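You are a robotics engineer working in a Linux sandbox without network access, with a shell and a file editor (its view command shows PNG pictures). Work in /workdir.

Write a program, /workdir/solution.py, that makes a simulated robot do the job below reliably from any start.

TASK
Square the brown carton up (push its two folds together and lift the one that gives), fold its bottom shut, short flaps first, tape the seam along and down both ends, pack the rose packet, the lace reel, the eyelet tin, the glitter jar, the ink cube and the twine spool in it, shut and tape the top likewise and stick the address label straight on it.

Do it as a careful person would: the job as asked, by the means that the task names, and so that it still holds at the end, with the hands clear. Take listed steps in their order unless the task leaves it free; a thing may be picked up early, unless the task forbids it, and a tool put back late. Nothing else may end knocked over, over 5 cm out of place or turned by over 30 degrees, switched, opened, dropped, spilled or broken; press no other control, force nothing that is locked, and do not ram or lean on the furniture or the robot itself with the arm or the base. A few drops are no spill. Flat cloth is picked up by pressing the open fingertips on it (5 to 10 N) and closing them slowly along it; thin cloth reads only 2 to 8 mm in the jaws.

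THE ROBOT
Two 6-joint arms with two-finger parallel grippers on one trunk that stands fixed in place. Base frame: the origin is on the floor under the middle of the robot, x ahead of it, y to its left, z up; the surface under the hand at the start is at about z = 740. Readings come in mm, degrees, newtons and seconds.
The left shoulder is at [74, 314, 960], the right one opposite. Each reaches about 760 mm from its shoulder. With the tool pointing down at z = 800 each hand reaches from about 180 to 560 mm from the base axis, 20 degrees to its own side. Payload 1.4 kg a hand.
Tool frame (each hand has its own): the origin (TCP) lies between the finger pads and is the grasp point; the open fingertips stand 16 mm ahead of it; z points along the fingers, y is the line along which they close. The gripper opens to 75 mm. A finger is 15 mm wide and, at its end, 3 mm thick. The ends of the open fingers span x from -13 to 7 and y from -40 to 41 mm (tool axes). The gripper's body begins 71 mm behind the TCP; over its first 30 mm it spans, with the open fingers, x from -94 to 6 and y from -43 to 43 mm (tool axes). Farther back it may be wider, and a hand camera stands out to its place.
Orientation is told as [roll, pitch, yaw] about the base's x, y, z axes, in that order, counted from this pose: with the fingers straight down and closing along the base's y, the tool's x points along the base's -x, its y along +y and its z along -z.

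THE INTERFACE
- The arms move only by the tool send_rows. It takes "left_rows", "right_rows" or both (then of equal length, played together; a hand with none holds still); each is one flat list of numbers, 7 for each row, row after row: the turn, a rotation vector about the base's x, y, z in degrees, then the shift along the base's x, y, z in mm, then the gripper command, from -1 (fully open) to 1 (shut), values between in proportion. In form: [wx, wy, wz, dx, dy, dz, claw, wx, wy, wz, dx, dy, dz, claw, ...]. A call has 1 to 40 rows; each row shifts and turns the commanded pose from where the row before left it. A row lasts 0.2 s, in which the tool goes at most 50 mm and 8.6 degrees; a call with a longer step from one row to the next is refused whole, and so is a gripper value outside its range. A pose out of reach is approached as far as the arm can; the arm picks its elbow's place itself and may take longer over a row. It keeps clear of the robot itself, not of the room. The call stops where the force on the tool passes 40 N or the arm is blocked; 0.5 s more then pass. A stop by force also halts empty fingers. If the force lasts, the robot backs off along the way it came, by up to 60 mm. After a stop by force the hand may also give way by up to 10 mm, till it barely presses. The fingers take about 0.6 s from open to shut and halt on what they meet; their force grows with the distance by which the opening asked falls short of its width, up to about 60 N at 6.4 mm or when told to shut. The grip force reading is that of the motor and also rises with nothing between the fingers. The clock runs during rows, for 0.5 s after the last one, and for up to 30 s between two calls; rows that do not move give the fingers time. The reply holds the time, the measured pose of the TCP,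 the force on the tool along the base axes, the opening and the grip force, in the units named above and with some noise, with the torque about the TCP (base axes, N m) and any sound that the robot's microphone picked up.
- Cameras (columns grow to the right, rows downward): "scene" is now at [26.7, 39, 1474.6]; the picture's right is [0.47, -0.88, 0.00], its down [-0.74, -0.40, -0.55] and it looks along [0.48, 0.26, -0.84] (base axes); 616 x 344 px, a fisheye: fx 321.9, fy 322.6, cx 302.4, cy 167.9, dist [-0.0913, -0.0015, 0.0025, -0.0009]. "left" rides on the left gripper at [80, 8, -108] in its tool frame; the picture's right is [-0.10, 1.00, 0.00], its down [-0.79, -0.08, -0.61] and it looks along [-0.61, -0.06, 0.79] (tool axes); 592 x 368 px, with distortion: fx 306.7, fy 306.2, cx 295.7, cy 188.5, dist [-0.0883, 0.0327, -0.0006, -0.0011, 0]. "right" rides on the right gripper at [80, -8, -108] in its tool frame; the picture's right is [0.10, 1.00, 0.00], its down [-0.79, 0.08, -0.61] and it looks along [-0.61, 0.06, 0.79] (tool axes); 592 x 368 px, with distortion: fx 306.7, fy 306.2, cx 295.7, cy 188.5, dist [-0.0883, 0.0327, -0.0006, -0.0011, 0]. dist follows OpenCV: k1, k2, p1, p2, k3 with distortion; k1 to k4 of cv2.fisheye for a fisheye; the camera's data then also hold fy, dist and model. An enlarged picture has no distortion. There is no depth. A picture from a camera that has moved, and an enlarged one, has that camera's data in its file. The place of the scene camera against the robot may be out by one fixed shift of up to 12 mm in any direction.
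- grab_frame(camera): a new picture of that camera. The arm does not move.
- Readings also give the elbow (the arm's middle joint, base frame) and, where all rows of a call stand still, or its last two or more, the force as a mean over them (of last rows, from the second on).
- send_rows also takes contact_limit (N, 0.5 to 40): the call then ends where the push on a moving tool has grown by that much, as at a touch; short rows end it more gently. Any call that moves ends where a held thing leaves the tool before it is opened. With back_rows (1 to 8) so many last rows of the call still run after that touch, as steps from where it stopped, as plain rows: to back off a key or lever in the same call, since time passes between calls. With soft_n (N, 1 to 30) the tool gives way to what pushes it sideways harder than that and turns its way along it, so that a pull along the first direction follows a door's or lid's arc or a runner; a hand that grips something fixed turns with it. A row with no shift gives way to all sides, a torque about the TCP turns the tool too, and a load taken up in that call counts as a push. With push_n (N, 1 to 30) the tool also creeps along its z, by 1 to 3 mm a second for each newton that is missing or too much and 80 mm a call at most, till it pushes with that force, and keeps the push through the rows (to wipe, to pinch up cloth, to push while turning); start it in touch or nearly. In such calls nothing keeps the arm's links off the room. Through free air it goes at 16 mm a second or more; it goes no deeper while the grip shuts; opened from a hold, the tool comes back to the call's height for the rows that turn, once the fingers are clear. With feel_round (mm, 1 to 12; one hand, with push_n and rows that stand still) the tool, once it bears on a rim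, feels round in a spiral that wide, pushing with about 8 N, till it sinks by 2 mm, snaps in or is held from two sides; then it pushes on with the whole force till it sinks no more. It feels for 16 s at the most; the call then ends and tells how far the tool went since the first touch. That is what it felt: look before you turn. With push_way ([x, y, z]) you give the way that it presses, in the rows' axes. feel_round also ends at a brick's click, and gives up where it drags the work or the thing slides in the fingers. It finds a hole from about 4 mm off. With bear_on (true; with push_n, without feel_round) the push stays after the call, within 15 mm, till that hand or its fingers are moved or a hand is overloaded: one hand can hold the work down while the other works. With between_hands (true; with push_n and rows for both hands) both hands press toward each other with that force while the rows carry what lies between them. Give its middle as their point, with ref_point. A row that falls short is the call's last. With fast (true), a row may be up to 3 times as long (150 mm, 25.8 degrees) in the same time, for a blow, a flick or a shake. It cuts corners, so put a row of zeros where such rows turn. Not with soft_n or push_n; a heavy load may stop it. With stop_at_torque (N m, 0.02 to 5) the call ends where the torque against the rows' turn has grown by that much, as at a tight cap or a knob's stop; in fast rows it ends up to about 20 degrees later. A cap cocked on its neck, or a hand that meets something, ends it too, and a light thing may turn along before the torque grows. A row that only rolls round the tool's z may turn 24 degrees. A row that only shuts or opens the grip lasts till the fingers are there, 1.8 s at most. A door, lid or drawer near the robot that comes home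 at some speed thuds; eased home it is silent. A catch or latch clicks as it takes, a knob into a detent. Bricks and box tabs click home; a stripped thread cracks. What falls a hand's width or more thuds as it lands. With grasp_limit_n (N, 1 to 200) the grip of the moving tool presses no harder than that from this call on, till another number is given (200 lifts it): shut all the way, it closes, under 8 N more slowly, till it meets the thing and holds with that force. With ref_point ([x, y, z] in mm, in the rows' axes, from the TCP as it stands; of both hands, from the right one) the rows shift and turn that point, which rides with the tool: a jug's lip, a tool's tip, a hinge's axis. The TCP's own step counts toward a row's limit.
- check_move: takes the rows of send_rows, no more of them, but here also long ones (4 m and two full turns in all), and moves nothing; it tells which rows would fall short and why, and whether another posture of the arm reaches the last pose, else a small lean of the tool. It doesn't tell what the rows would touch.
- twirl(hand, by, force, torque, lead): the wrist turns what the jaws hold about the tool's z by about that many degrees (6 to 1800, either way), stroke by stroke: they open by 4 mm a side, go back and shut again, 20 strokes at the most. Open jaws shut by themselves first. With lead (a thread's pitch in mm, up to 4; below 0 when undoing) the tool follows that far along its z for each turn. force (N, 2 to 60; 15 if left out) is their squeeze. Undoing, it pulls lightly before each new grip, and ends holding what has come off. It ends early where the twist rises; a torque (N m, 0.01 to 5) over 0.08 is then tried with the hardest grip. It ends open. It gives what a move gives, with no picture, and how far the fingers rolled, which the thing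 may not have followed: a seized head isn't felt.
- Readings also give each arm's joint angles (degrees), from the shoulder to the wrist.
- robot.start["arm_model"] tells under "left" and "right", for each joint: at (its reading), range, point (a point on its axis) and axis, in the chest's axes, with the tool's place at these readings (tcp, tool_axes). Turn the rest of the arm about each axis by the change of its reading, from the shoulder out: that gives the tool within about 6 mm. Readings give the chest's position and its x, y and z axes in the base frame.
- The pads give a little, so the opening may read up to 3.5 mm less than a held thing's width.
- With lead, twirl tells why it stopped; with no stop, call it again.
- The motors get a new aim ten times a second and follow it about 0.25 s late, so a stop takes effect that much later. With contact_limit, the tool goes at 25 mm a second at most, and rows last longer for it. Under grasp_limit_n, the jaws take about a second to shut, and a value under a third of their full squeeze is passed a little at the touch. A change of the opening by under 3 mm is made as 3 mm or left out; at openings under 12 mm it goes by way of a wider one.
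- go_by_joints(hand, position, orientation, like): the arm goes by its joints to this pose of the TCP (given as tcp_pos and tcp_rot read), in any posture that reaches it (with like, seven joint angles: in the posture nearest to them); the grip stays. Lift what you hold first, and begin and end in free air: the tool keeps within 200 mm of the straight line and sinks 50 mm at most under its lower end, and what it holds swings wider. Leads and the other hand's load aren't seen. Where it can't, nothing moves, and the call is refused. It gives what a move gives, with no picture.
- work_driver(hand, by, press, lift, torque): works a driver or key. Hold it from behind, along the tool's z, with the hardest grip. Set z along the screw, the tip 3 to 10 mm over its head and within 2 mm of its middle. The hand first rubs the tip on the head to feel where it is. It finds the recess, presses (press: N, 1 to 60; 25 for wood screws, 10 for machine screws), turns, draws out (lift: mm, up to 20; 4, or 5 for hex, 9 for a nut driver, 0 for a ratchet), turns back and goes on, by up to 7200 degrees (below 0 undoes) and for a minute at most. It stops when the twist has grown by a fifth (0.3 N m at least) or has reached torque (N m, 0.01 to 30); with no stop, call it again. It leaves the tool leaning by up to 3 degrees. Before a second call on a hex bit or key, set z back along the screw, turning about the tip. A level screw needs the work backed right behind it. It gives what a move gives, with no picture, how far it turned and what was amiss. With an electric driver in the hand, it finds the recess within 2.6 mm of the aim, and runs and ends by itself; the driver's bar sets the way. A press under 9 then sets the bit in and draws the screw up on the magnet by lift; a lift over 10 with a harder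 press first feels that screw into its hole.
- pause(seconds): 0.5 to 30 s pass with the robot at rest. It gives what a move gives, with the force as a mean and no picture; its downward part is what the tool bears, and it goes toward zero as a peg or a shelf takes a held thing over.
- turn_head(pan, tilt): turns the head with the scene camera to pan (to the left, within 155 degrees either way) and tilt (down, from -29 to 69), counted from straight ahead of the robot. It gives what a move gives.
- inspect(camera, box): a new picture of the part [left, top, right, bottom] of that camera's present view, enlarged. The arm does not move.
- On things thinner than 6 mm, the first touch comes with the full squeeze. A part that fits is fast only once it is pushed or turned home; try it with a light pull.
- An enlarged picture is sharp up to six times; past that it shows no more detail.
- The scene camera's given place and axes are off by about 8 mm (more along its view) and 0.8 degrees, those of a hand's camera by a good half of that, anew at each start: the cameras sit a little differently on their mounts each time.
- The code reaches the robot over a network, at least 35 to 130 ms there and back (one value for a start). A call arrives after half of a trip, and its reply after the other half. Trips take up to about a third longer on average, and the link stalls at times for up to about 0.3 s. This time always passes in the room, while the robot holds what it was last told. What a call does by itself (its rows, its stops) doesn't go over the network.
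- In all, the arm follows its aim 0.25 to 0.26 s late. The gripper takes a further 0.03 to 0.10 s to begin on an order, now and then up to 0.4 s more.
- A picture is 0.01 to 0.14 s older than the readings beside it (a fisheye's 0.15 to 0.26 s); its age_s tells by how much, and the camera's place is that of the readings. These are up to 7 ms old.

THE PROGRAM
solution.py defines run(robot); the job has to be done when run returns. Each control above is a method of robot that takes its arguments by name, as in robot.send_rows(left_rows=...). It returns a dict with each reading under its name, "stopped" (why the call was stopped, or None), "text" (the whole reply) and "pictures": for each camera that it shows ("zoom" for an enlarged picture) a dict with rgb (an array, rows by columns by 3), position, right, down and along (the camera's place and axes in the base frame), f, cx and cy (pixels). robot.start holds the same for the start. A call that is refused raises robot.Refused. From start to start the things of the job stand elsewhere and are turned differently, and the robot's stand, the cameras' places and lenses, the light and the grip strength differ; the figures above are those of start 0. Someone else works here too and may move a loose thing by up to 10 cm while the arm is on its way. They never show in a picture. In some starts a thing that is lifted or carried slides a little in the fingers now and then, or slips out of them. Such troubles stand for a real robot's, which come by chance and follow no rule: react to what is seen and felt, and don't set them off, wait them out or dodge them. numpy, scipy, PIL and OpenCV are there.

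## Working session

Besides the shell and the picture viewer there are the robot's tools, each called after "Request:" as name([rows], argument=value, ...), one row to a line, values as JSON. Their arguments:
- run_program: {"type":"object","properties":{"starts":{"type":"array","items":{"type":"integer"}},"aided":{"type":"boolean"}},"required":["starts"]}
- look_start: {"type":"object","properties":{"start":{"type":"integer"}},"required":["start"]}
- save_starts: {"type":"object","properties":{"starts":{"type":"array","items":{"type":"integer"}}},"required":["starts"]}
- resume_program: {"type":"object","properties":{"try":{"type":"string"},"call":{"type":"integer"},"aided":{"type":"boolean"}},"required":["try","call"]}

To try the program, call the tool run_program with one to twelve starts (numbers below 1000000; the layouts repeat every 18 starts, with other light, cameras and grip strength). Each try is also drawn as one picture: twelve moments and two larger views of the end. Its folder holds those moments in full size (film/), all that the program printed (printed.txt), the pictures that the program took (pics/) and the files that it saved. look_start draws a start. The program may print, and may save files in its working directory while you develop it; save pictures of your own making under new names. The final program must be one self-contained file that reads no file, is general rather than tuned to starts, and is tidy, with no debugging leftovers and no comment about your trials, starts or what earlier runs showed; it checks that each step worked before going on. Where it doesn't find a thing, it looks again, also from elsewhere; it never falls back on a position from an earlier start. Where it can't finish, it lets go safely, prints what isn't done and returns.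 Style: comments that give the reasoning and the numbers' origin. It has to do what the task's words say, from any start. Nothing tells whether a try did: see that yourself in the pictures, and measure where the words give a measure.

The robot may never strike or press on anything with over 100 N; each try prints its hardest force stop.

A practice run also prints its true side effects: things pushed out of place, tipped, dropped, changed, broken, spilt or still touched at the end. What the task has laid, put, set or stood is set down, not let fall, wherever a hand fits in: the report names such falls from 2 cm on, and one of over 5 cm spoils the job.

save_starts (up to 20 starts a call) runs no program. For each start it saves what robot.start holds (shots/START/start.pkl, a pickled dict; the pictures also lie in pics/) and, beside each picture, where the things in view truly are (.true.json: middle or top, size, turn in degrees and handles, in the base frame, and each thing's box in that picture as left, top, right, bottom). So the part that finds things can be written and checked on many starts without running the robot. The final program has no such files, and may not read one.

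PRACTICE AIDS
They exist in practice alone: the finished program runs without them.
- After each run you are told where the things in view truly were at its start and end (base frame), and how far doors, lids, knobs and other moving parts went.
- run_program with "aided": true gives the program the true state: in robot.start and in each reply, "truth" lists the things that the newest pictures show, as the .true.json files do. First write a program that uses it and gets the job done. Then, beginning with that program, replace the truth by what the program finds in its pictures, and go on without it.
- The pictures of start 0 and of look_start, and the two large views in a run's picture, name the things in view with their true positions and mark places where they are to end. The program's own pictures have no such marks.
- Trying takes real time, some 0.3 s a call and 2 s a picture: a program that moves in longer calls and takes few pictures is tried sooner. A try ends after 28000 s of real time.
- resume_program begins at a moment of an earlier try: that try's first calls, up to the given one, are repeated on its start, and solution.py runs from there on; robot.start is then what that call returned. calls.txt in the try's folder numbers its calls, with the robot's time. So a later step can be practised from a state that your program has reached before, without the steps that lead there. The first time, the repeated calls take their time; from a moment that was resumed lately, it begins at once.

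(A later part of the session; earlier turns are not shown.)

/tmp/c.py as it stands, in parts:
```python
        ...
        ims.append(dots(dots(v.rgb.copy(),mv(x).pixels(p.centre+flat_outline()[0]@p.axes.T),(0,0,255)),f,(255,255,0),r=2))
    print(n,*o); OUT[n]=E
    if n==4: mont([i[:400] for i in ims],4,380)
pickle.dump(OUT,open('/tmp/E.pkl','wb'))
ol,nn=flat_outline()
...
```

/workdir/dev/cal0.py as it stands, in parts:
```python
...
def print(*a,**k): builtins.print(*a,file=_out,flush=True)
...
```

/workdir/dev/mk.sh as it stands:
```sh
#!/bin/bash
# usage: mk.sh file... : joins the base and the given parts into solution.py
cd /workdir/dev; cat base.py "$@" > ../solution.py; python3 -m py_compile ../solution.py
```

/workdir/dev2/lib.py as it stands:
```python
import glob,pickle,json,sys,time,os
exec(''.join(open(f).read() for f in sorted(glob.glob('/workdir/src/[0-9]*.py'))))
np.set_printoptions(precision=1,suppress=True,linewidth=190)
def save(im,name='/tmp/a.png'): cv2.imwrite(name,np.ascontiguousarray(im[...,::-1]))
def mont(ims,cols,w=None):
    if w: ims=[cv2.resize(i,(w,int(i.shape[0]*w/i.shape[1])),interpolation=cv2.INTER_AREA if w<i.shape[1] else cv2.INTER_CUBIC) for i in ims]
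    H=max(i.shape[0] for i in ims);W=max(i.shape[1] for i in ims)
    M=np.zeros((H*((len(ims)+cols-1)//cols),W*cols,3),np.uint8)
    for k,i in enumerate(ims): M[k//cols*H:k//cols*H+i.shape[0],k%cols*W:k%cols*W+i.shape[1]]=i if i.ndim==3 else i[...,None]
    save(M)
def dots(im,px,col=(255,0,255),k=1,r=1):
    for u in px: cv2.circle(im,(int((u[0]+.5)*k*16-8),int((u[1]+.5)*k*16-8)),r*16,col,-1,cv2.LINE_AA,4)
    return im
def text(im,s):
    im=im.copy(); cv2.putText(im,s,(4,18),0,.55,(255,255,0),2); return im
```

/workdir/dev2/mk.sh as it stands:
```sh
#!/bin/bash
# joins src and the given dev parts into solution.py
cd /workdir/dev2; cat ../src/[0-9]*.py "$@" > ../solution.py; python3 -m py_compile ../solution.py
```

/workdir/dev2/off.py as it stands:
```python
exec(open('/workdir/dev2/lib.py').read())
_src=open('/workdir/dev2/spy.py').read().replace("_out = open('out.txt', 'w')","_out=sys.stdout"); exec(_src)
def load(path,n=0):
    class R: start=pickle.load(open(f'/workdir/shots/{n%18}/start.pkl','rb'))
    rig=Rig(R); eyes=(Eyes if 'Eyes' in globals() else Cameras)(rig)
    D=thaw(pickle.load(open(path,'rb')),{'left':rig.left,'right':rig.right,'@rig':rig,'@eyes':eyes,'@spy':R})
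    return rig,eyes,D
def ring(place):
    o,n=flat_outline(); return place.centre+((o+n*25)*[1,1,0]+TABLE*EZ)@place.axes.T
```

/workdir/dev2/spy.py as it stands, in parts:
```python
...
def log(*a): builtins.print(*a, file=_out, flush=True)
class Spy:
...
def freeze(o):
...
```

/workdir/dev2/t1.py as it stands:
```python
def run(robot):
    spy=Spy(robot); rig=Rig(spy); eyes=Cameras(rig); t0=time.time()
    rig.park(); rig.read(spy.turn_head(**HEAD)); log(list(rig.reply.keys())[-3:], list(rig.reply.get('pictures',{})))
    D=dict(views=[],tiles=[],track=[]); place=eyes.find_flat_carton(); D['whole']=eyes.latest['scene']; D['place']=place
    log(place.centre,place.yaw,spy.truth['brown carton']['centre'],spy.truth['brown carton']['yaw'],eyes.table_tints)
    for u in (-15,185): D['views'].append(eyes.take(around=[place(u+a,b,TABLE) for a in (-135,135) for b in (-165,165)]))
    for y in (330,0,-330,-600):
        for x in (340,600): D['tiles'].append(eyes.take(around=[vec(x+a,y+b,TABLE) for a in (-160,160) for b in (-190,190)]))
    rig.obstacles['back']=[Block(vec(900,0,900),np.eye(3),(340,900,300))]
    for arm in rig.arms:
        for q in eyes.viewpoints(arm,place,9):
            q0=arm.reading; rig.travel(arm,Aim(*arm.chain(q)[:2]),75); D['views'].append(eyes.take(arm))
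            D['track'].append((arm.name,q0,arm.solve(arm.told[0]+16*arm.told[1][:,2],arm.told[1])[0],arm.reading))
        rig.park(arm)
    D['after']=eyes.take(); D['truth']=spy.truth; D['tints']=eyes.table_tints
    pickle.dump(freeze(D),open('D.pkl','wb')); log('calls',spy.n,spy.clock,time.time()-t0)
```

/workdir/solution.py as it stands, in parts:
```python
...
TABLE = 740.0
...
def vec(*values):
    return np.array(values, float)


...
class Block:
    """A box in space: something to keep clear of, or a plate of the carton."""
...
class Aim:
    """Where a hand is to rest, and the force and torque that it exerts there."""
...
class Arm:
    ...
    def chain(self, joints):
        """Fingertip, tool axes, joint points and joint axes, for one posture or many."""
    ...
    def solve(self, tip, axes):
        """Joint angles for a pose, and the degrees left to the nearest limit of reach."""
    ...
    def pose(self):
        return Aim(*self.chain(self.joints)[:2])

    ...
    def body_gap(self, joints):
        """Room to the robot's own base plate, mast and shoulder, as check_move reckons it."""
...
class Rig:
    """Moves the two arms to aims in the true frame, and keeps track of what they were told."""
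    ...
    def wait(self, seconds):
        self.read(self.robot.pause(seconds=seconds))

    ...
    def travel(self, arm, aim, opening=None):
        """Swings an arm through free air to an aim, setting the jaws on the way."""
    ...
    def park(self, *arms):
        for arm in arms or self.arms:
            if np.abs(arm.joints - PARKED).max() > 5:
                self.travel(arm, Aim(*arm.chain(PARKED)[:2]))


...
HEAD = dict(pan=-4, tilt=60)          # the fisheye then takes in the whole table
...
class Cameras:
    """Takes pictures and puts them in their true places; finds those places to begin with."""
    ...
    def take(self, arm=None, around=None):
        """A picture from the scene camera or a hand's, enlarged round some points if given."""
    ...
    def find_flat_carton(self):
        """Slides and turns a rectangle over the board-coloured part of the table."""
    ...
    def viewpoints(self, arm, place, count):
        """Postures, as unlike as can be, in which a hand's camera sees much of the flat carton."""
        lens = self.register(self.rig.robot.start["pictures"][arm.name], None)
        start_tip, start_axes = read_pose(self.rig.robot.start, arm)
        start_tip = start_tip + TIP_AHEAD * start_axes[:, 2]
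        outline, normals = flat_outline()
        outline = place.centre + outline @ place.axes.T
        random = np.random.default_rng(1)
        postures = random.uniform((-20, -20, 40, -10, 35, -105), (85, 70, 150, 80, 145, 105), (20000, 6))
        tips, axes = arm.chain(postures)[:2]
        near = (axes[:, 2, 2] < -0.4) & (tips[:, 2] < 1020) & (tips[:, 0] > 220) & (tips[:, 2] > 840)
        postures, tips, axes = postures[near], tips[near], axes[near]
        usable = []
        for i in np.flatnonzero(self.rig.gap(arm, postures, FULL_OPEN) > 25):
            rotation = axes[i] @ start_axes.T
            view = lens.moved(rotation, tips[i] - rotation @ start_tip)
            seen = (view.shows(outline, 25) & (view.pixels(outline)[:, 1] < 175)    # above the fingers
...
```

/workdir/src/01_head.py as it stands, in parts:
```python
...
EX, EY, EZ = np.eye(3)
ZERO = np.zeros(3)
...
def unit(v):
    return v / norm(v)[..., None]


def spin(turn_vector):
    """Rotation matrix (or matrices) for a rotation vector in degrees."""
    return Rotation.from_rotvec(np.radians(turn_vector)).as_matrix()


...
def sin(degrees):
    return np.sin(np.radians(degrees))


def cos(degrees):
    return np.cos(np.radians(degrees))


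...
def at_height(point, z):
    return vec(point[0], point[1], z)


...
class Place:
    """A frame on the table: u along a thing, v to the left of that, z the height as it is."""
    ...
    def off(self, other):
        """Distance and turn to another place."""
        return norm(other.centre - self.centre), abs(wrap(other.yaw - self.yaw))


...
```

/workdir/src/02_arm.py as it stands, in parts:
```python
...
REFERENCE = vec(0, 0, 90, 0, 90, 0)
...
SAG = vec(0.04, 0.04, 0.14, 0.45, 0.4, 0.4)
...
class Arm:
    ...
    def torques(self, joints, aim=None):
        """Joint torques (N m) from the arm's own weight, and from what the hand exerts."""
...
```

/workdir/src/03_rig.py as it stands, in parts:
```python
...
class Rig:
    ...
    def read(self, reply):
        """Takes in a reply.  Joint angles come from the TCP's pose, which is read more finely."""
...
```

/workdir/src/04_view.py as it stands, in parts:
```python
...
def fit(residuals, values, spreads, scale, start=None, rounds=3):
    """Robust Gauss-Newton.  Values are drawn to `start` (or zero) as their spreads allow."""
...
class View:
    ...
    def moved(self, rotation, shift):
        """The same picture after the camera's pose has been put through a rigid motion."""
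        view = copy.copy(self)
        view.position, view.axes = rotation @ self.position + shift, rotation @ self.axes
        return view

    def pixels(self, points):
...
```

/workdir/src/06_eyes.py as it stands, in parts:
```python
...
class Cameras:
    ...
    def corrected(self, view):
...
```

```bash
cd /workdir/dev2; sed -e 's/viewpoints(arm,place,9)/viewpoints(arm,place,42)/' -e '/D\[.tiles.\].append/d' -e '/for y in (330/d' t1.py > t2.py; ./mk.sh spy.py t2.py; sed -i 's/>= 16:/>= 24:/' ../solution.py; sed -i 's/(20000, 6)/(60000, 6)/' ../solution.py
```

```text
(no output)
```

Request:
run_program(starts=[0,4], aided=true)

```text
start 0: the program crashed; ended at 64 s after 53 calls; force stops 0; side effects: none; picture: runs/052_start0/film.png
truly, at the start (base frame, mm): brown carton middle [405.0, 35.0, 742.0], turned -90.0 degrees; rose packet middle [387.0, 220.0, 757.0], turned 75.0 degrees; brown carton inside top [360.0, 35.0, 828.0], turned -90.0 degrees; lace reel middle [267.0, 219.0, 753.0], turned 16.0 degrees; eyelet tin middle [332.0, 386.0, 753.0], turned 11.0 degrees; glitter jar middle [620.0, 325.0, 759.0], turned 45.0 degrees; ink cube middle [603.0, 218.0, 752.0], turned 109.0 degrees; twine spool middle [607.0, 117.0, 759.0], turned -140.0 degrees; address label middle [640.0, -180.0, 815.0], turned -90.0 degrees; brown carton back bottom flap middle [311.0, -135.0, 752.0], turned to 0.0 degrees (shut 90.0, open 0.0); brown carton front bottom flap middle [311.0, 35.0, 742.0], turned to 0.0 degrees (shut 90.0, open 0.0); brown carton left bottom flap middle [315.0, 70.0, 749.0], turned to 0.0 degrees (shut 90.0, open 0.0); brown carton back wall middle [405.0, -135.0, 752.0], turned to 178.0 degrees (shut 90.0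, open 0.0); brown carton left wall middle [405.0, 70.0, 749.0], turned to 2.0 degrees (shut 90.0, open 0.0); brown carton back top flap middle [499.0, -135.0, 752.0], turned to 0.0 degrees (shut 90.0, open 0.0); second stapler arm middle [417.0, 485.0, 781.0], turned to -0.0 degrees (shut 0.0, open 9.0)
truly, at the end (base frame, mm): brown carton middle [405.0, 35.0, 742.0], turned -90.0 degrees; rose packet middle [387.0, 220.0, 757.0], turned 75.0 degrees; brown carton inside top [360.0, 35.0, 828.0], turned -90.0 degrees; lace reel middle [267.0, 219.0, 753.0], turned 16.0 degrees; eyelet tin middle [332.0, 386.0, 753.0], turned 11.0 degrees; glitter jar middle [620.0, 325.0, 759.0], turned 45.0 degrees; ink cube middle [603.0, 218.0, 752.0], turned 109.0 degrees; twine spool middle [607.0, 117.0, 759.0], turned -140.0 degrees; address label middle [640.0, -180.0, 815.0], turned -90.0 degrees; brown carton back bottom flap middle [311.0, -135.0, 752.0], turned to 0.0 degrees (shut 90.0, open 0.0); brown carton back wall middle [405.0, -135.0, 752.0], turned to 178.0 degrees (shut 90.0, open 0.0); brown carton front bottom flap middle [311.0, 35.0, 742.0], turned to 0.0 degrees (shut 90.0, open 0.0); brown carton left bottom flap middle [315.0, 70.0, 749.0], turned to 0.0 degrees (shut 90.0, open 0.0); brown carton back top flap middle [499.0, -135.0, 752.0], turned to 0.0 degrees (shut 90.0, open 0.0); red tape gun middle [419.0, -416.0, 769.0], turned 10.0 degrees; brown carton left wall middle [405.0, 70.0, 749.0], turned to 2.0 degrees (shut 90.0, open 0.0)
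truly, parts that move: brown carton back bottom flap turns from 90 (shut) to 0 (open) degrees: 0 at the start, 0 to 0 on the way, 0 at the end; brown carton front bottom flap turns from 90 (shut) to 0 (open) degrees: 0 at the start, 0 to 0 on the way, 0 at the end; brown carton left bottom flap turns from 90 (shut) to 0 (open) degrees: 0 at the start, 0 to 0 on the way, 0 at the end; brown carton back wall turns from 90 (shut) to 0 (open) degrees: 178 at the start, 178 to 178 on the way, 178 at the end; brown carton left wall turns from 90 (shut) to 0 (open) degrees: 2 at the start, 2 to 2 on the way, 2 at the end; brown carton back top flap turns from 90 (shut) to 0 (open) degrees: 0 at the start, 0 to 0 on the way, 0 at the end; second stapler arm turns from 0 (shut) to 9 (open) degrees: -0 at the start, -0 to -0 on the way, -0 at the end; brown carton front top flap turns from 90 (shut) to 0 (open) degrees: 0 at the start, 0 to 0 on the way, 0 at the end
Traceback (most recent call last):
  File "solution.py", line 898, in run
    q0=arm.reading; rig.travel(arm,Aim(*arm.chain(q)[:2]),75); D['views'].append(eyes.take(arm))
                    ~~~~~~~~~~^^^^^^^^^^^^^^^^^^^^^^^^^^^^^^^
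  File "solution.py", line 484, in travel
    raise Trouble(f"the {arm.name} arm was stopped on its way")
<run_path>.Trouble: the left arm was stopped on its way

start 4: the program crashed; ended at 78 s after 69 calls; force stops 0; side effects: none; picture: runs/052_start4/film.png
truly, at the start (base frame, mm): brown carton middle [413.0, -99.0, 742.0], turned -98.0 degrees; rose packet middle [594.0, -120.0, 757.0], turned -95.0 degrees; brown carton inside top [369.0, -94.0, 828.0], turned -98.0 degrees; lace reel middle [300.0, 111.0, 753.0], turned -5.0 degrees; eyelet tin middle [248.0, 195.0, 753.0], turned 177.0 degrees; glitter jar middle [523.0, 183.0, 759.0], turned -97.0 degrees; ink cube middle [386.0, 158.0, 752.0], turned -32.0 degrees; twine spool middle [528.0, 278.0, 759.0], turned 117.0 degrees; address label middle [626.0, -309.0, 815.0], turned -55.0 degrees; brown carton back bottom flap middle [298.0, -255.0, 752.0], turned to 0.0 degrees (shut 90.0, open 0.0); brown carton front bottom flap middle [320.0, -87.0, 742.0], turned to 0.0 degrees (shut 90.0, open 0.0); brown carton back wall middle [391.0, -268.0, 752.0], turned to 178.0 degrees (shut 90.0, open 0.0); brown carton left bottom flap middle [329.0, -53.0, 749.0], turned to 0.0 degrees (shut 90.0, open 0.0); brown carton left wall middle [418.0, -65.0, 749.0], turned to 2.0 degrees (shut 90.0, open 0.0); brown carton back top flap middle [484.0, -280.0, 752.0], turned to 0.0 degrees (shut 90.0, open 0.0); brown carton front top flap middle [506.0, -112.0, 742.0], turned to 0.0 degrees (shut 90.0, open 0.0)
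truly, at the end (base frame, mm): brown carton middle [413.0, -99.0, 742.0], turned -98.0 degrees; rose packet middle [594.0, -120.0, 757.0], turned -95.0 degrees; brown carton inside top [369.0, -94.0, 828.0], turned -98.0 degrees; lace reel middle [300.0, 111.0, 753.0], turned -5.0 degrees; glitter jar middle [523.0, 183.0, 759.0], turned -97.0 degrees; ink cube middle [386.0, 158.0, 752.0], turned -32.0 degrees; twine spool middle [528.0, 278.0, 759.0], turned 117.0 degrees; address label middle [626.0, -309.0, 815.0], turned -55.0 degrees; brown carton back bottom flap middle [298.0, -255.0, 752.0], turned to 0.0 degrees (shut 90.0, open 0.0); brown carton front bottom flap middle [320.0, -87.0, 742.0], turned to 0.0 degrees (shut 90.0, open 0.0); brown carton left bottom flap middle [329.0, -53.0, 749.0], turned to 0.0 degrees (shut 90.0, open 0.0); brown carton back wall middle [391.0, -268.0, 752.0], turned to 178.0 degrees (shut 90.0, open 0.0); brown carton left wall middle [418.0, -65.0, 749.0], turned to 2.0 degrees (shut 90.0, open 0.0); brown carton back top flap middle [484.0, -280.0, 752.0], turned to 0.0 degrees (shut 90.0, open 0.0); brown carton front top flap middle [506.0, -112.0, 742.0], turned to 0.0 degrees (shut 90.0, open 0.0); brown carton left top flap middle [507.0, -77.0, 749.0], turned to 0.0 degrees (shut 90.0, open 0.0)
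truly, parts that move: brown carton back bottom flap turns from 90 (shut) to 0 (open) degrees: 0 at the start, 0 to 0 on the way, 0 at the end; brown carton front bottom flap turns from 90 (shut) to 0 (open) degrees: 0 at the start, 0 to 0 on the way, 0 at the end; brown carton back wall turns from 90 (shut) to 0 (open) degrees: 178 at the start, 178 to 178 on the way, 178 at the end; brown carton left bottom flap turns from 90 (shut) to 0 (open) degrees: 0 at the start, 0 to 0 on the way, 0 at the end; brown carton left wall turns from 90 (shut) to 0 (open) degrees: 2 at the start, 2 to 2 on the way, 2 at the end; brown carton back top flap turns from 90 (shut) to 0 (open) degrees: 0 at the start, 0 to 0 on the way, 0 at the end; brown carton front top flap turns from 90 (shut) to 0 (open) degrees: 0 at the start, 0 to 0 on the way, 0 at the end; second stapler arm turns from 0 (shut) to 9 (open) degrees: -0 at the start, -0 to -0 on the way, -0 at the end
Traceback (most recent call last):
  File "solution.py", line 898, in run
    q0=arm.reading; rig.travel(arm,Aim(*arm.chain(q)[:2]),75); D['views'].append(eyes.take(arm))
                    ~~~~~~~~~~^^^^^^^^^^^^^^^^^^^^^^^^^^^^^^^
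  File "solution.py", line 484, in travel
    raise Trouble(f"the {arm.name} arm was stopped on its way")
<run_path>.Trouble: the left arm was stopped on its way
```

```bash
cd /workdir; cat runs/052_start*/out.txt | cut -c1-260; cat > /tmp/t.py <<'E'
exec(open('/workdir/dev2/off.py').read())
np.set_printoptions(precision=2)
for n in (0,1,4,14,17):
    rig,eyes,D=load(f'/workdir/runs/051_start{n}/D.pkl',n)
    for h in ('left','right'):
        T=[t for t in D['track'] if t[0]==h]; d=np.array([np.sign(t[2]-t[1])*(abs(t[2]-t[1])>4) for t in T]); e=np.array([t[3]-t[2] for t in T]); a=getattr(rig,h); tq=np.array([a.torques(t[3])[0] for t in T])
        o=[]
        for j in range(6):
            X=np.c_[d[:,j],tq[:,j]]; c=np.linalg.lstsq(X,e[:,j],rcond=1e-3)[0]; o.append('%5.2f %5.2f (%.2f/%.2f)'%(c[0],c[1],(e[:,j]-X@c).std(),np.sqrt((e[:,j]**2).mean())))
        print(n,h[0],' |'.join(o))
E
python3 /tmp/t.py
```

```text
['head pan, tilt', 'truth', 'pictures'] []
[392.  29.   0.] -90.0 [405.0, 35.0, 742.0] -90.0 {'scene': array([-0.1,  0.2], dtype=float32)}
   ! 53 left hand out of reach, approached as far as the arm can: row 5 (row 5: the arm would meet the robot's body; short by 5.0 mm and 1.0 degrees)
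['head pan, tilt', 'truth', 'pictures'] []
[420.9 -99.5   0. ] -96.0 [413.0, -99.0, 742.0] -98.0 {'scene': array([-0.1,  0.3], dtype=float32)}
   ! 69 left hand out of reach, approached as far as the arm can: row 5 (row 5: the arm would meet the robot's body; short by 4.0 mm and 2.0 degrees)
0 l -0.02  0.00 (0.21/0.21) |-0.16 -0.01 (0.38/0.45) |-0.52  0.04 (0.54/0.72) |-0.44 -0.34 (0.45/0.55) |-0.17 -0.04 (0.13/0.20) |-0.12  2.70 (0.33/0.37)
0 r -0.20  0.00 (0.16/0.27) |-0.04  0.00 (0.27/0.27) |-0.13 -0.03 (0.31/0.35) |-0.23 -0.02 (0.32/0.40) |-0.15  0.01 (0.11/0.19) |-0.18 -3.51 (0.19/0.37)
1 l  0.00  0.00 (0.08/0.08) |-0.21 -0.02 (0.19/0.34) |-0.33  0.07 (0.27/0.53) |-0.28 -0.29 (0.23/0.40) |-0.07  0.30 (0.11/0.19) |-0.16 -0.55 (0.12/0.23)
1 r  0.01  0.00 (0.12/0.13) |-0.18  0.01 (0.12/0.18) |-0.01  0.00 (0.16/0.16) |-0.06  0.02 (0.11/0.14) |-0.15 -0.08 (0.03/0.13) |-0.23 -2.14 (0.18/0.26)
4 l -0.05  0.00 (0.08/0.11) |-0.00  0.01 (0.14/0.15) |-0.03 -0.03 (0.37/0.41) |-0.33 -0.12 (0.25/0.39) |-0.28 -0.04 (0.09/0.29) |-0.14  0.86 (0.10/0.17)
4 r -0.04  0.00 (0.07/0.08) |-0.03 -0.01 (0.20/0.23) |-0.00 -0.01 (0.30/0.30) |-0.15  0.39 (0.38/0.46) |-0.24  0.10 (0.11/0.26) |-0.24  1.06 (0.27/0.37)
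14 l -0.12  0.00 (0.06/0.14) |-0.12 -0.00 (0.14/0.18) |-0.19  0.01 (0.21/0.27) | 0.05  0.08 (0.27/0.27) |-0.24  0.06 (0.10/0.28) |-0.18  0.46 (0.21/0.30)
14 r -0.11  0.00 (0.10/0.16) |-0.15  0.00 (0.16/0.21) |-0.04 -0.02 (0.19/0.22) | 0.00  0.12 (0.17/0.20) |-0.47 -0.23 (0.10/0.42) |-0.07 -0.68 (0.10/0.12)
17 l -0.07  0.00 (0.12/0.14) |-0.17 -0.01 (0.18/0.26) |-0.20  0.02 (0.46/0.51) |-0.04 -0.07 (0.33/0.34) |-0.07  0.13 (0.09/0.14) |-0.15 -0.82 (0.23/0.27)
17 r -0.07  0.00 (0.20/0.22) | 0.02 -0.01 (0.17/0.19) |-0.05 -0.01 (0.22/0.23) |-0.02 -0.21 (0.24/0.26) |-0.21 -0.09 (0.11/0.22) |-0.28  2.26 (0.29/0.41)
```

```bash
cd /workdir/dev2; cat > t2.py <<'E'
def run(robot):
    spy=Spy(robot); rig=Rig(spy); eyes=Cameras(rig); t0=time.time()
    rig.park(); rig.read(spy.turn_head(**HEAD))
    D=dict(views=[],track=[],bad=[]); place=eyes.find_flat_carton(); D['place']=place
    for u in (-15,185): D['views'].append(eyes.take(around=[place(u+a,b,TABLE) for a in (-135,135) for b in (-165,165)]))
    rig.obstacles['back']=[Block(vec(900,0,900),np.eye(3),(340,900,300))]
    for arm in rig.arms:
        for q in eyes.viewpoints(arm,place,42):
            q0=arm.reading
            try: rig.travel(arm,Aim(*arm.chain(q)[:2]),75)
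            except Trouble as e: log(e,q0,arm.reading,q,arm.body_gap(arm.reading),arm.pose.tip); D['bad'].append((arm.name,arm.reading))
            q1=arm.reading; rig.wait(.6); D['views'].append(eyes.take(arm))
            D['track'].append((arm.name,q0,arm.solve(arm.told[0]+16*arm.told[1][:,2],arm.told[1])[0],arm.reading,q1))
        rig.park(arm)
    D['truth']=spy.truth; D['tints']=eyes.table_tints
    pickle.dump(freeze(D),open('D.pkl','wb')); log('calls',spy.n,spy.clock,time.time()-t0)
E
./mk.sh spy.py t2.py; sed -i 's/>= 16:/>= 24:/; s/(20000, 6)/(60000, 6)/' ../solution.py
```

```text
(no output)
```

Request:
run_program(starts=[0,4], aided=true)

```text
start 0: the program ran to its end; ended at 323 s after 260 calls; force stops 0; side effects: none; picture: runs/053_start0/film.png
truly, at the start (base frame, mm): brown carton middle [405.0, 35.0, 742.0], turned -90.0 degrees; rose packet middle [387.0, 220.0, 757.0], turned 75.0 degrees; brown carton inside top [360.0, 35.0, 828.0], turned -90.0 degrees; lace reel middle [267.0, 219.0, 753.0], turned 16.0 degrees; eyelet tin middle [332.0, 386.0, 753.0], turned 11.0 degrees; glitter jar middle [620.0, 325.0, 759.0], turned 45.0 degrees; ink cube middle [603.0, 218.0, 752.0], turned 109.0 degrees; twine spool middle [607.0, 117.0, 759.0], turned -140.0 degrees; address label middle [640.0, -180.0, 815.0], turned -90.0 degrees; brown carton back bottom flap middle [311.0, -135.0, 752.0], turned to 0.0 degrees (shut 90.0, open 0.0); brown carton front bottom flap middle [311.0, 35.0, 742.0], turned to 0.0 degrees (shut 90.0, open 0.0); brown carton left bottom flap middle [315.0, 70.0, 749.0], turned to 0.0 degrees (shut 90.0, open 0.0); brown carton back wall middle [405.0, -135.0, 752.0], turned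 to 178.0 degrees (shut 90.0, open 0.0); brown carton left wall middle [405.0, 70.0, 749.0], turned to 2.0 degrees (shut 90.0, open 0.0); brown carton back top flap middle [499.0, -135.0, 752.0], turned to 0.0 degrees (shut 90.0, open 0.0); second stapler arm middle [417.0, 485.0, 781.0], turned to -0.0 degrees (shut 0.0, open 9.0)
truly, at the end (base frame, mm): brown carton middle [405.0, 35.0, 742.0], turned -90.0 degrees; rose packet middle [387.0, 220.0, 757.0], turned 75.0 degrees; brown carton inside top [360.0, 35.0, 828.0], turned -90.0 degrees; lace reel middle [267.0, 219.0, 753.0], turned 16.0 degrees; eyelet tin middle [332.0, 386.0, 753.0], turned 11.0 degrees; glitter jar middle [620.0, 325.0, 759.0], turned 45.0 degrees; ink cube middle [603.0, 218.0, 752.0], turned 109.0 degrees; twine spool middle [607.0, 117.0, 759.0], turned -140.0 degrees; address label middle [640.0, -180.0, 815.0], turned -90.0 degrees; second stapler arm middle [417.0, 485.0, 781.0], turned to -0.0 degrees (shut 0.0, open 9.0); parcel tape roll middle [435.0, -590.0, 764.0], turned -90.0 degrees; stapler middle [415.0, 485.0, 756.0], turned -5.0 degrees; red tape gun middle [419.0, -416.0, 769.0], turned 10.0 degrees
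truly, parts that move: brown carton back bottom flap turns from 90 (shut) to 0 (open) degrees: 0 at the start, 0 to 0 on the way, 0 at the end; brown carton front bottom flap turns from 90 (shut) to 0 (open) degrees: 0 at the start, 0 to 0 on the way, 0 at the end; brown carton left bottom flap turns from 90 (shut) to 0 (open) degrees: 0 at the start, 0 to 0 on the way, 0 at the end; brown carton back wall turns from 90 (shut) to 0 (open) degrees: 178 at the start, 178 to 178 on the way, 178 at the end; brown carton left wall turns from 90 (shut) to 0 (open) degrees: 2 at the start, 2 to 2 on the way, 2 at the end; brown carton back top flap turns from 90 (shut) to 0 (open) degrees: 0 at the start, 0 to 0 on the way, 0 at the end; second stapler arm turns from 0 (shut) to 9 (open) degrees: -0 at the start, -0 to -0 on the way, -0 at the end; brown carton front top flap turns from 90 (shut) to 0 (open) degrees: 0 at the start, 0 to 0 on the way, 0 at the end

start 4: the program ran to its end; ended at 304 s after 260 calls; force stops 0; side effects: none; picture: runs/053_start4/film.png
truly, at the start (base frame, mm): brown carton middle [413.0, -99.0, 742.0], turned -98.0 degrees; rose packet middle [594.0, -120.0, 757.0], turned -95.0 degrees; brown carton inside top [369.0, -94.0, 828.0], turned -98.0 degrees; lace reel middle [300.0, 111.0, 753.0], turned -5.0 degrees; eyelet tin middle [248.0, 195.0, 753.0], turned 177.0 degrees; glitter jar middle [523.0, 183.0, 759.0], turned -97.0 degrees; ink cube middle [386.0, 158.0, 752.0], turned -32.0 degrees; twine spool middle [528.0, 278.0, 759.0], turned 117.0 degrees; address label middle [626.0, -309.0, 815.0], turned -55.0 degrees; brown carton back bottom flap middle [298.0, -255.0, 752.0], turned to 0.0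 degrees (shut 90.0, open 0.0); brown carton front bottom flap middle [320.0, -87.0, 742.0], turned to 0.0 degrees (shut 90.0, open 0.0); brown carton back wall middle [391.0, -268.0, 752.0], turned to 178.0 degrees (shut 90.0, open 0.0); brown carton left bottom flap middle [329.0, -53.0, 749.0], turned to 0.0 degrees (shut 90.0, open 0.0); brown carton left wall middle [418.0, -65.0, 749.0], turned to 2.0 degrees (shut 90.0, open 0.0); brown carton back top flap middle [484.0, -280.0, 752.0], turned to 0.0 degrees (shut 90.0, open 0.0); brown carton front top flap middle [506.0, -112.0, 742.0], turned to 0.0 degrees (shut 90.0, open 0.0)
truly, at the end (base frame, mm): brown carton middle [413.0, -99.0, 742.0], turned -98.0 degrees; rose packet middle [594.0, -120.0, 757.0], turned -95.0 degrees; brown carton inside top [369.0, -94.0, 828.0], turned -98.0 degrees; lace reel middle [300.0, 111.0, 753.0], turned -5.0 degrees; eyelet tin middle [248.0, 195.0, 753.0], turned 177.0 degrees; glitter jar middle [523.0, 183.0, 759.0], turned -97.0 degrees; ink cube middle [386.0, 158.0, 752.0], turned -32.0 degrees; twine spool middle [528.0, 278.0, 759.0], turned 117.0 degrees; address label middle [626.0, -309.0, 815.0], turned -55.0 degrees; second stapler arm middle [416.0, 385.0, 781.0], turned to -0.0 degrees (shut 0.0, open 9.0); parcel tape roll middle [435.0, -690.0, 764.0], turned -90.0 degrees; red tape gun middle [435.0, -522.0, 769.0], turned 1.0 degrees; stapler middle [415.0, 385.0, 756.0], turned -5.0 degrees
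truly, parts that move: brown carton back bottom flap turns from 90 (shut) to 0 (open) degrees: 0 at the start, 0 to 0 on the way, 0 at the end; brown carton front bottom flap turns from 90 (shut) to 0 (open) degrees: 0 at the start, 0 to 0 on the way, 0 at the end; brown carton back wall turns from 90 (shut) to 0 (open) degrees: 178 at the start, 178 to 178 on the way, 178 at the end; brown carton left bottom flap turns from 90 (shut) to 0 (open) degrees: 0 at the start, 0 to 0 on the way, 0 at the end; brown carton left wall turns from 90 (shut) to 0 (open) degrees: 2 at the start, 2 to 2 on the way, 2 at the end; brown carton back top flap turns from 90 (shut) to 0 (open) degrees: 0 at the start, 0 to 0 on the way, 0 at the end; brown carton front top flap turns from 90 (shut) to 0 (open) degrees: 0 at the start, 0 to 0 on the way, 0 at the end; second stapler arm turns from 0 (shut) to 9 (open) degrees: -0 at the start, -0 to -0 on the way, -0 at the end
```

```bash
cd /workdir; cat runs/053_start*/out.txt | grep -v '!' | cut -c1-260
sed -e 's/for n in (0,1,4,14,17)/for n in (0,4)/; s/051_start/053_start/; /^ol,nn=/,$d; s/print(n,\*o); //; /mont(/d' /tmp/c.py > /tmp/c2.py; python3 /tmp/c2.py
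cat > /tmp/d.py <<'E'
exec(open('/workdir/dev2/off.py').read())
np.set_printoptions(precision=2)
OUT=pickle.load(open('/tmp/E.pkl','rb'))
base=dict(off=[1.8]*6,mount=[3]*3+[.4]*3,sag=[.001,.1,.1,.3,.3,.001])
def solve(n,extra,t0):
    rig,eyes,D=load(f'/workdir/runs/053_start{n}/D.pkl',n); T=D['truth']['brown carton']; E=OUT[n]
    for v,t in zip(D['views'][2:],D['track']): v.dir=np.sign(t[2]-t[1]); v.creep=t[3]-t[4]; v.lag=t[3]-t[2]
    sp=dict(base); sp.update(extra); names=list(sp)
    S=np.r_[[.3,.3,.3,9,9,9,.8,.8,.8],[10,10,5,1,1,1],np.tile(np.concatenate([sp[k] for k in names]),2)]
    def cam(v,x):
        if v.arm is None: eyes.errors['scene']=x[3:9]; return eyes.corrected(v)
        o=dict(zip(names,x[15:].reshape(2,-1,6)[int(v.arm.side<0)])); a=v.arm; g=lambda k:o.get(k,np.zeros(6))
        a.offsets=o['off']+g('lash')*np.tanh(v.load/t0)+g('dir')*v.dir+g('sin')*sin(v.reading)+g('cos')*cos(v.reading)+g('gain')*(v.reading-REFERENCE)/57; a.sag=SAG+o['sag']; eyes.errors[a.name]=o['mount']
        if not hasattr(a,'p0'): a.p0=a.points.copy(); a.v0=a.pivots.copy()
        if 'lx' in o: a.points=a.p0+np.cumsum(np.r_[[ZERO],np.c_[g('lx'),g('ly'),g('lz')]],0)
        if 't1' in o: e1=np.cross(a.v0,vec(EX,EX,EX,EX,EX,EY)); e2=np.cross(a.v0,e1); a.pivots=unit(a.v0+(g('t1')[:,None]*e1+g('t2')[:,None]*e2)/57)
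        w=eyes.corrected(v); R=spin(g('base')[3:]); w=w.moved(R,a.points[0]-R@a.points[0]+g('base')[:3])
        R=spin(x[12:15]); c=vec(0,0,900); w=w.moved(R,c-R@c+x[9:12])
        l=g('lens'); w.focal=w.focal*(1+l[0]/100); w.middle=w.middle+l[1:3]; w.bends=w.bends+np.r_[l[3]/100,0,0,0,0]
        return w
    def f(x):
        p=Place(vec(*T['centre'])+at_height(x,0),T['yaw']+x[2])
        return np.concatenate([((cam(v,x).pixels(p.centre+e[0][::3]@p.axes.T)-e[1][::3])*e[2][::3]).sum(1) for v,e in zip(D['views'],E)])
    x=np.zeros(len(S))
    for sc in (20,5,2,1,.5): x=fit(f,x,S,sc,rounds=1+(sc<2))
    r=abs(f(x)); return x,np.percentile(r,[50,75,90]),names,D
z=1e-4
for name,extra,t0 in eval(sys.argv[1]):
    print(name)
    for n in OUT:
        x,r,names,D=solve(n,extra,t0); o=x[15:].reshape(2,-1,6)
        print('  ',n,r,x[9:15])
        for k in list(extra) or ['off','sag']: print('       ',k,*[o[i,names.index(k)] for i in (0,1)])
print('creep',np.sqrt(np.mean([v.creep**2 for v in D['views'][2:]],0)),'lag',np.sqrt(np.mean([v.lag**2 for v in D['views'][2:]],0)),np.mean([v.lag*v.dir for v in D['views'][2:]],0))
E
time python3 /tmp/d.py "(('plain',{},.1),('lash',dict(lash=[z,z,z,.5,.5,.5],dir=[.3]*6),.1),('all',dict(lash=[z,z,z,.5,.5,.5],base=[3]*3+[.5]*3,lens=[1,3,3,1,z,z]),.1))"
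```

```text
the left arm was stopped on its way [ 64.6  32.8  63.5  76.8 123.2  61.6] [ 82.   50.7  56.8  68.  137.7 103.2] [ 82.7  52.2  57.3  67.7 138.4 104.9] 39.98156849144925 [ 234.1 -180.2  875.5]
calls 260 322.8 329.06911158561707
the left arm was stopped on its way [ 72.3  41.5  54.   59.2 114.6  68.8] [ 82.   50.3  57.3  66.  136.5 102.1] [ 82.7  52.2  57.3  67.7 138.4 104.9] 42.500788494070775 [ 231.5 -186.2  875. ]
calls 260 304.5 317.30265641212463
plain
   0 [0.36 0.74 1.26] [ 1.94  0.22 -4.88  0.06 -1.01  0.62]
        off [ 0.71 -0.13  0.09 -1.11 -0.48 -0.69] [-0.35  0.29 -0.4   1.26  0.81  0.3 ]
        sag [ 0.    0.01 -0.08 -0.22 -0.03 -0.  ] [ 0.    0.   -0.08 -0.    0.25  0.  ]
   4 [0.32 0.66 1.17] [-9.9   2.79 -1.45 -0.34 -1.19 -1.77]
        off [-1.26  0.07  0.46 -1.1   0.49  3.27] [ 1.34  0.3   0.32 -5.03 -0.62  2.12]
        sag [ 0.    0.02 -0.1  -0.18  0.41 -0.  ] [ 0.    0.01 -0.12 -0.15  0.39 -0.  ]
lash
   0 [0.25 0.5  0.85] [ 2.33  0.45 -2.91  0.09 -1.05  0.64]
        lash [ 0.   -0.    0.    0.15  0.13 -0.1 ] [ 0.    0.    0.    0.2   0.22 -0.05]
        dir [-0.05 -0.    0.01 -0.   -0.   -0.08] [-0.03 -0.02  0.01  0.01 -0.    0.02]
   4 [0.27 0.54 0.98] [-9.96  2.66 -1.68 -0.32 -1.2  -1.72]
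        lash [ 0.   -0.    0.    0.23  0.09 -0.04] [ 0.    0.    0.   -0.03  0.2  -0.03]
        dir [-0.06 -0.    0.02  0.   -0.   -0.02] [ 0.01 -0.02 -0.01 -0.02 -0.03  0.01]
all
   0 [0.25 0.49 0.84] [ 1.9   0.5  -2.15  0.17 -0.88  0.61]
        lash [ 0.    0.    0.    0.16  0.13 -0.2 ] [ 0.   -0.    0.    0.18  0.17  0.02]
        base [-0.71 -1.    0.86 -0.12 -0.16 -0.05] [ 0.87  1.05 -1.64 -0.21 -0.09 -0.03]
        lens [-0.07 -0.93 -0.28 -0.2   0.    0.  ] [ 0.04 -0.18  0.34 -0.05  0.    0.  ]
   4 [0.26 0.52 0.91] [-9.35  2.62 -0.14 -0.2  -0.91 -1.36]
        lash [0.   0.   0.   0.18 0.08 0.19] [ 0.   -0.    0.   -0.01  0.18 -0.02]
        base [ 1.21  2.01 -0.21  0.13 -0.21  0.05] [-2.06 -1.79  0.17 -0.12 -0.01  0.08]
        lens [-0.14 -0.33 -0.87 -0.63  0.    0.  ] [-0.04 -0.74  0.34  0.06  0.    0.  ]
creep [0.04 0.06 0.09 0.09 0.06 0.08] lag [0.21 0.24 0.39 0.5  0.33 0.31] [-0.05 -0.07 -0.06 -0.11 -0.2  -0.13]
real	0m59.306s
user	0m59.931s
sys	0m0.254s
```

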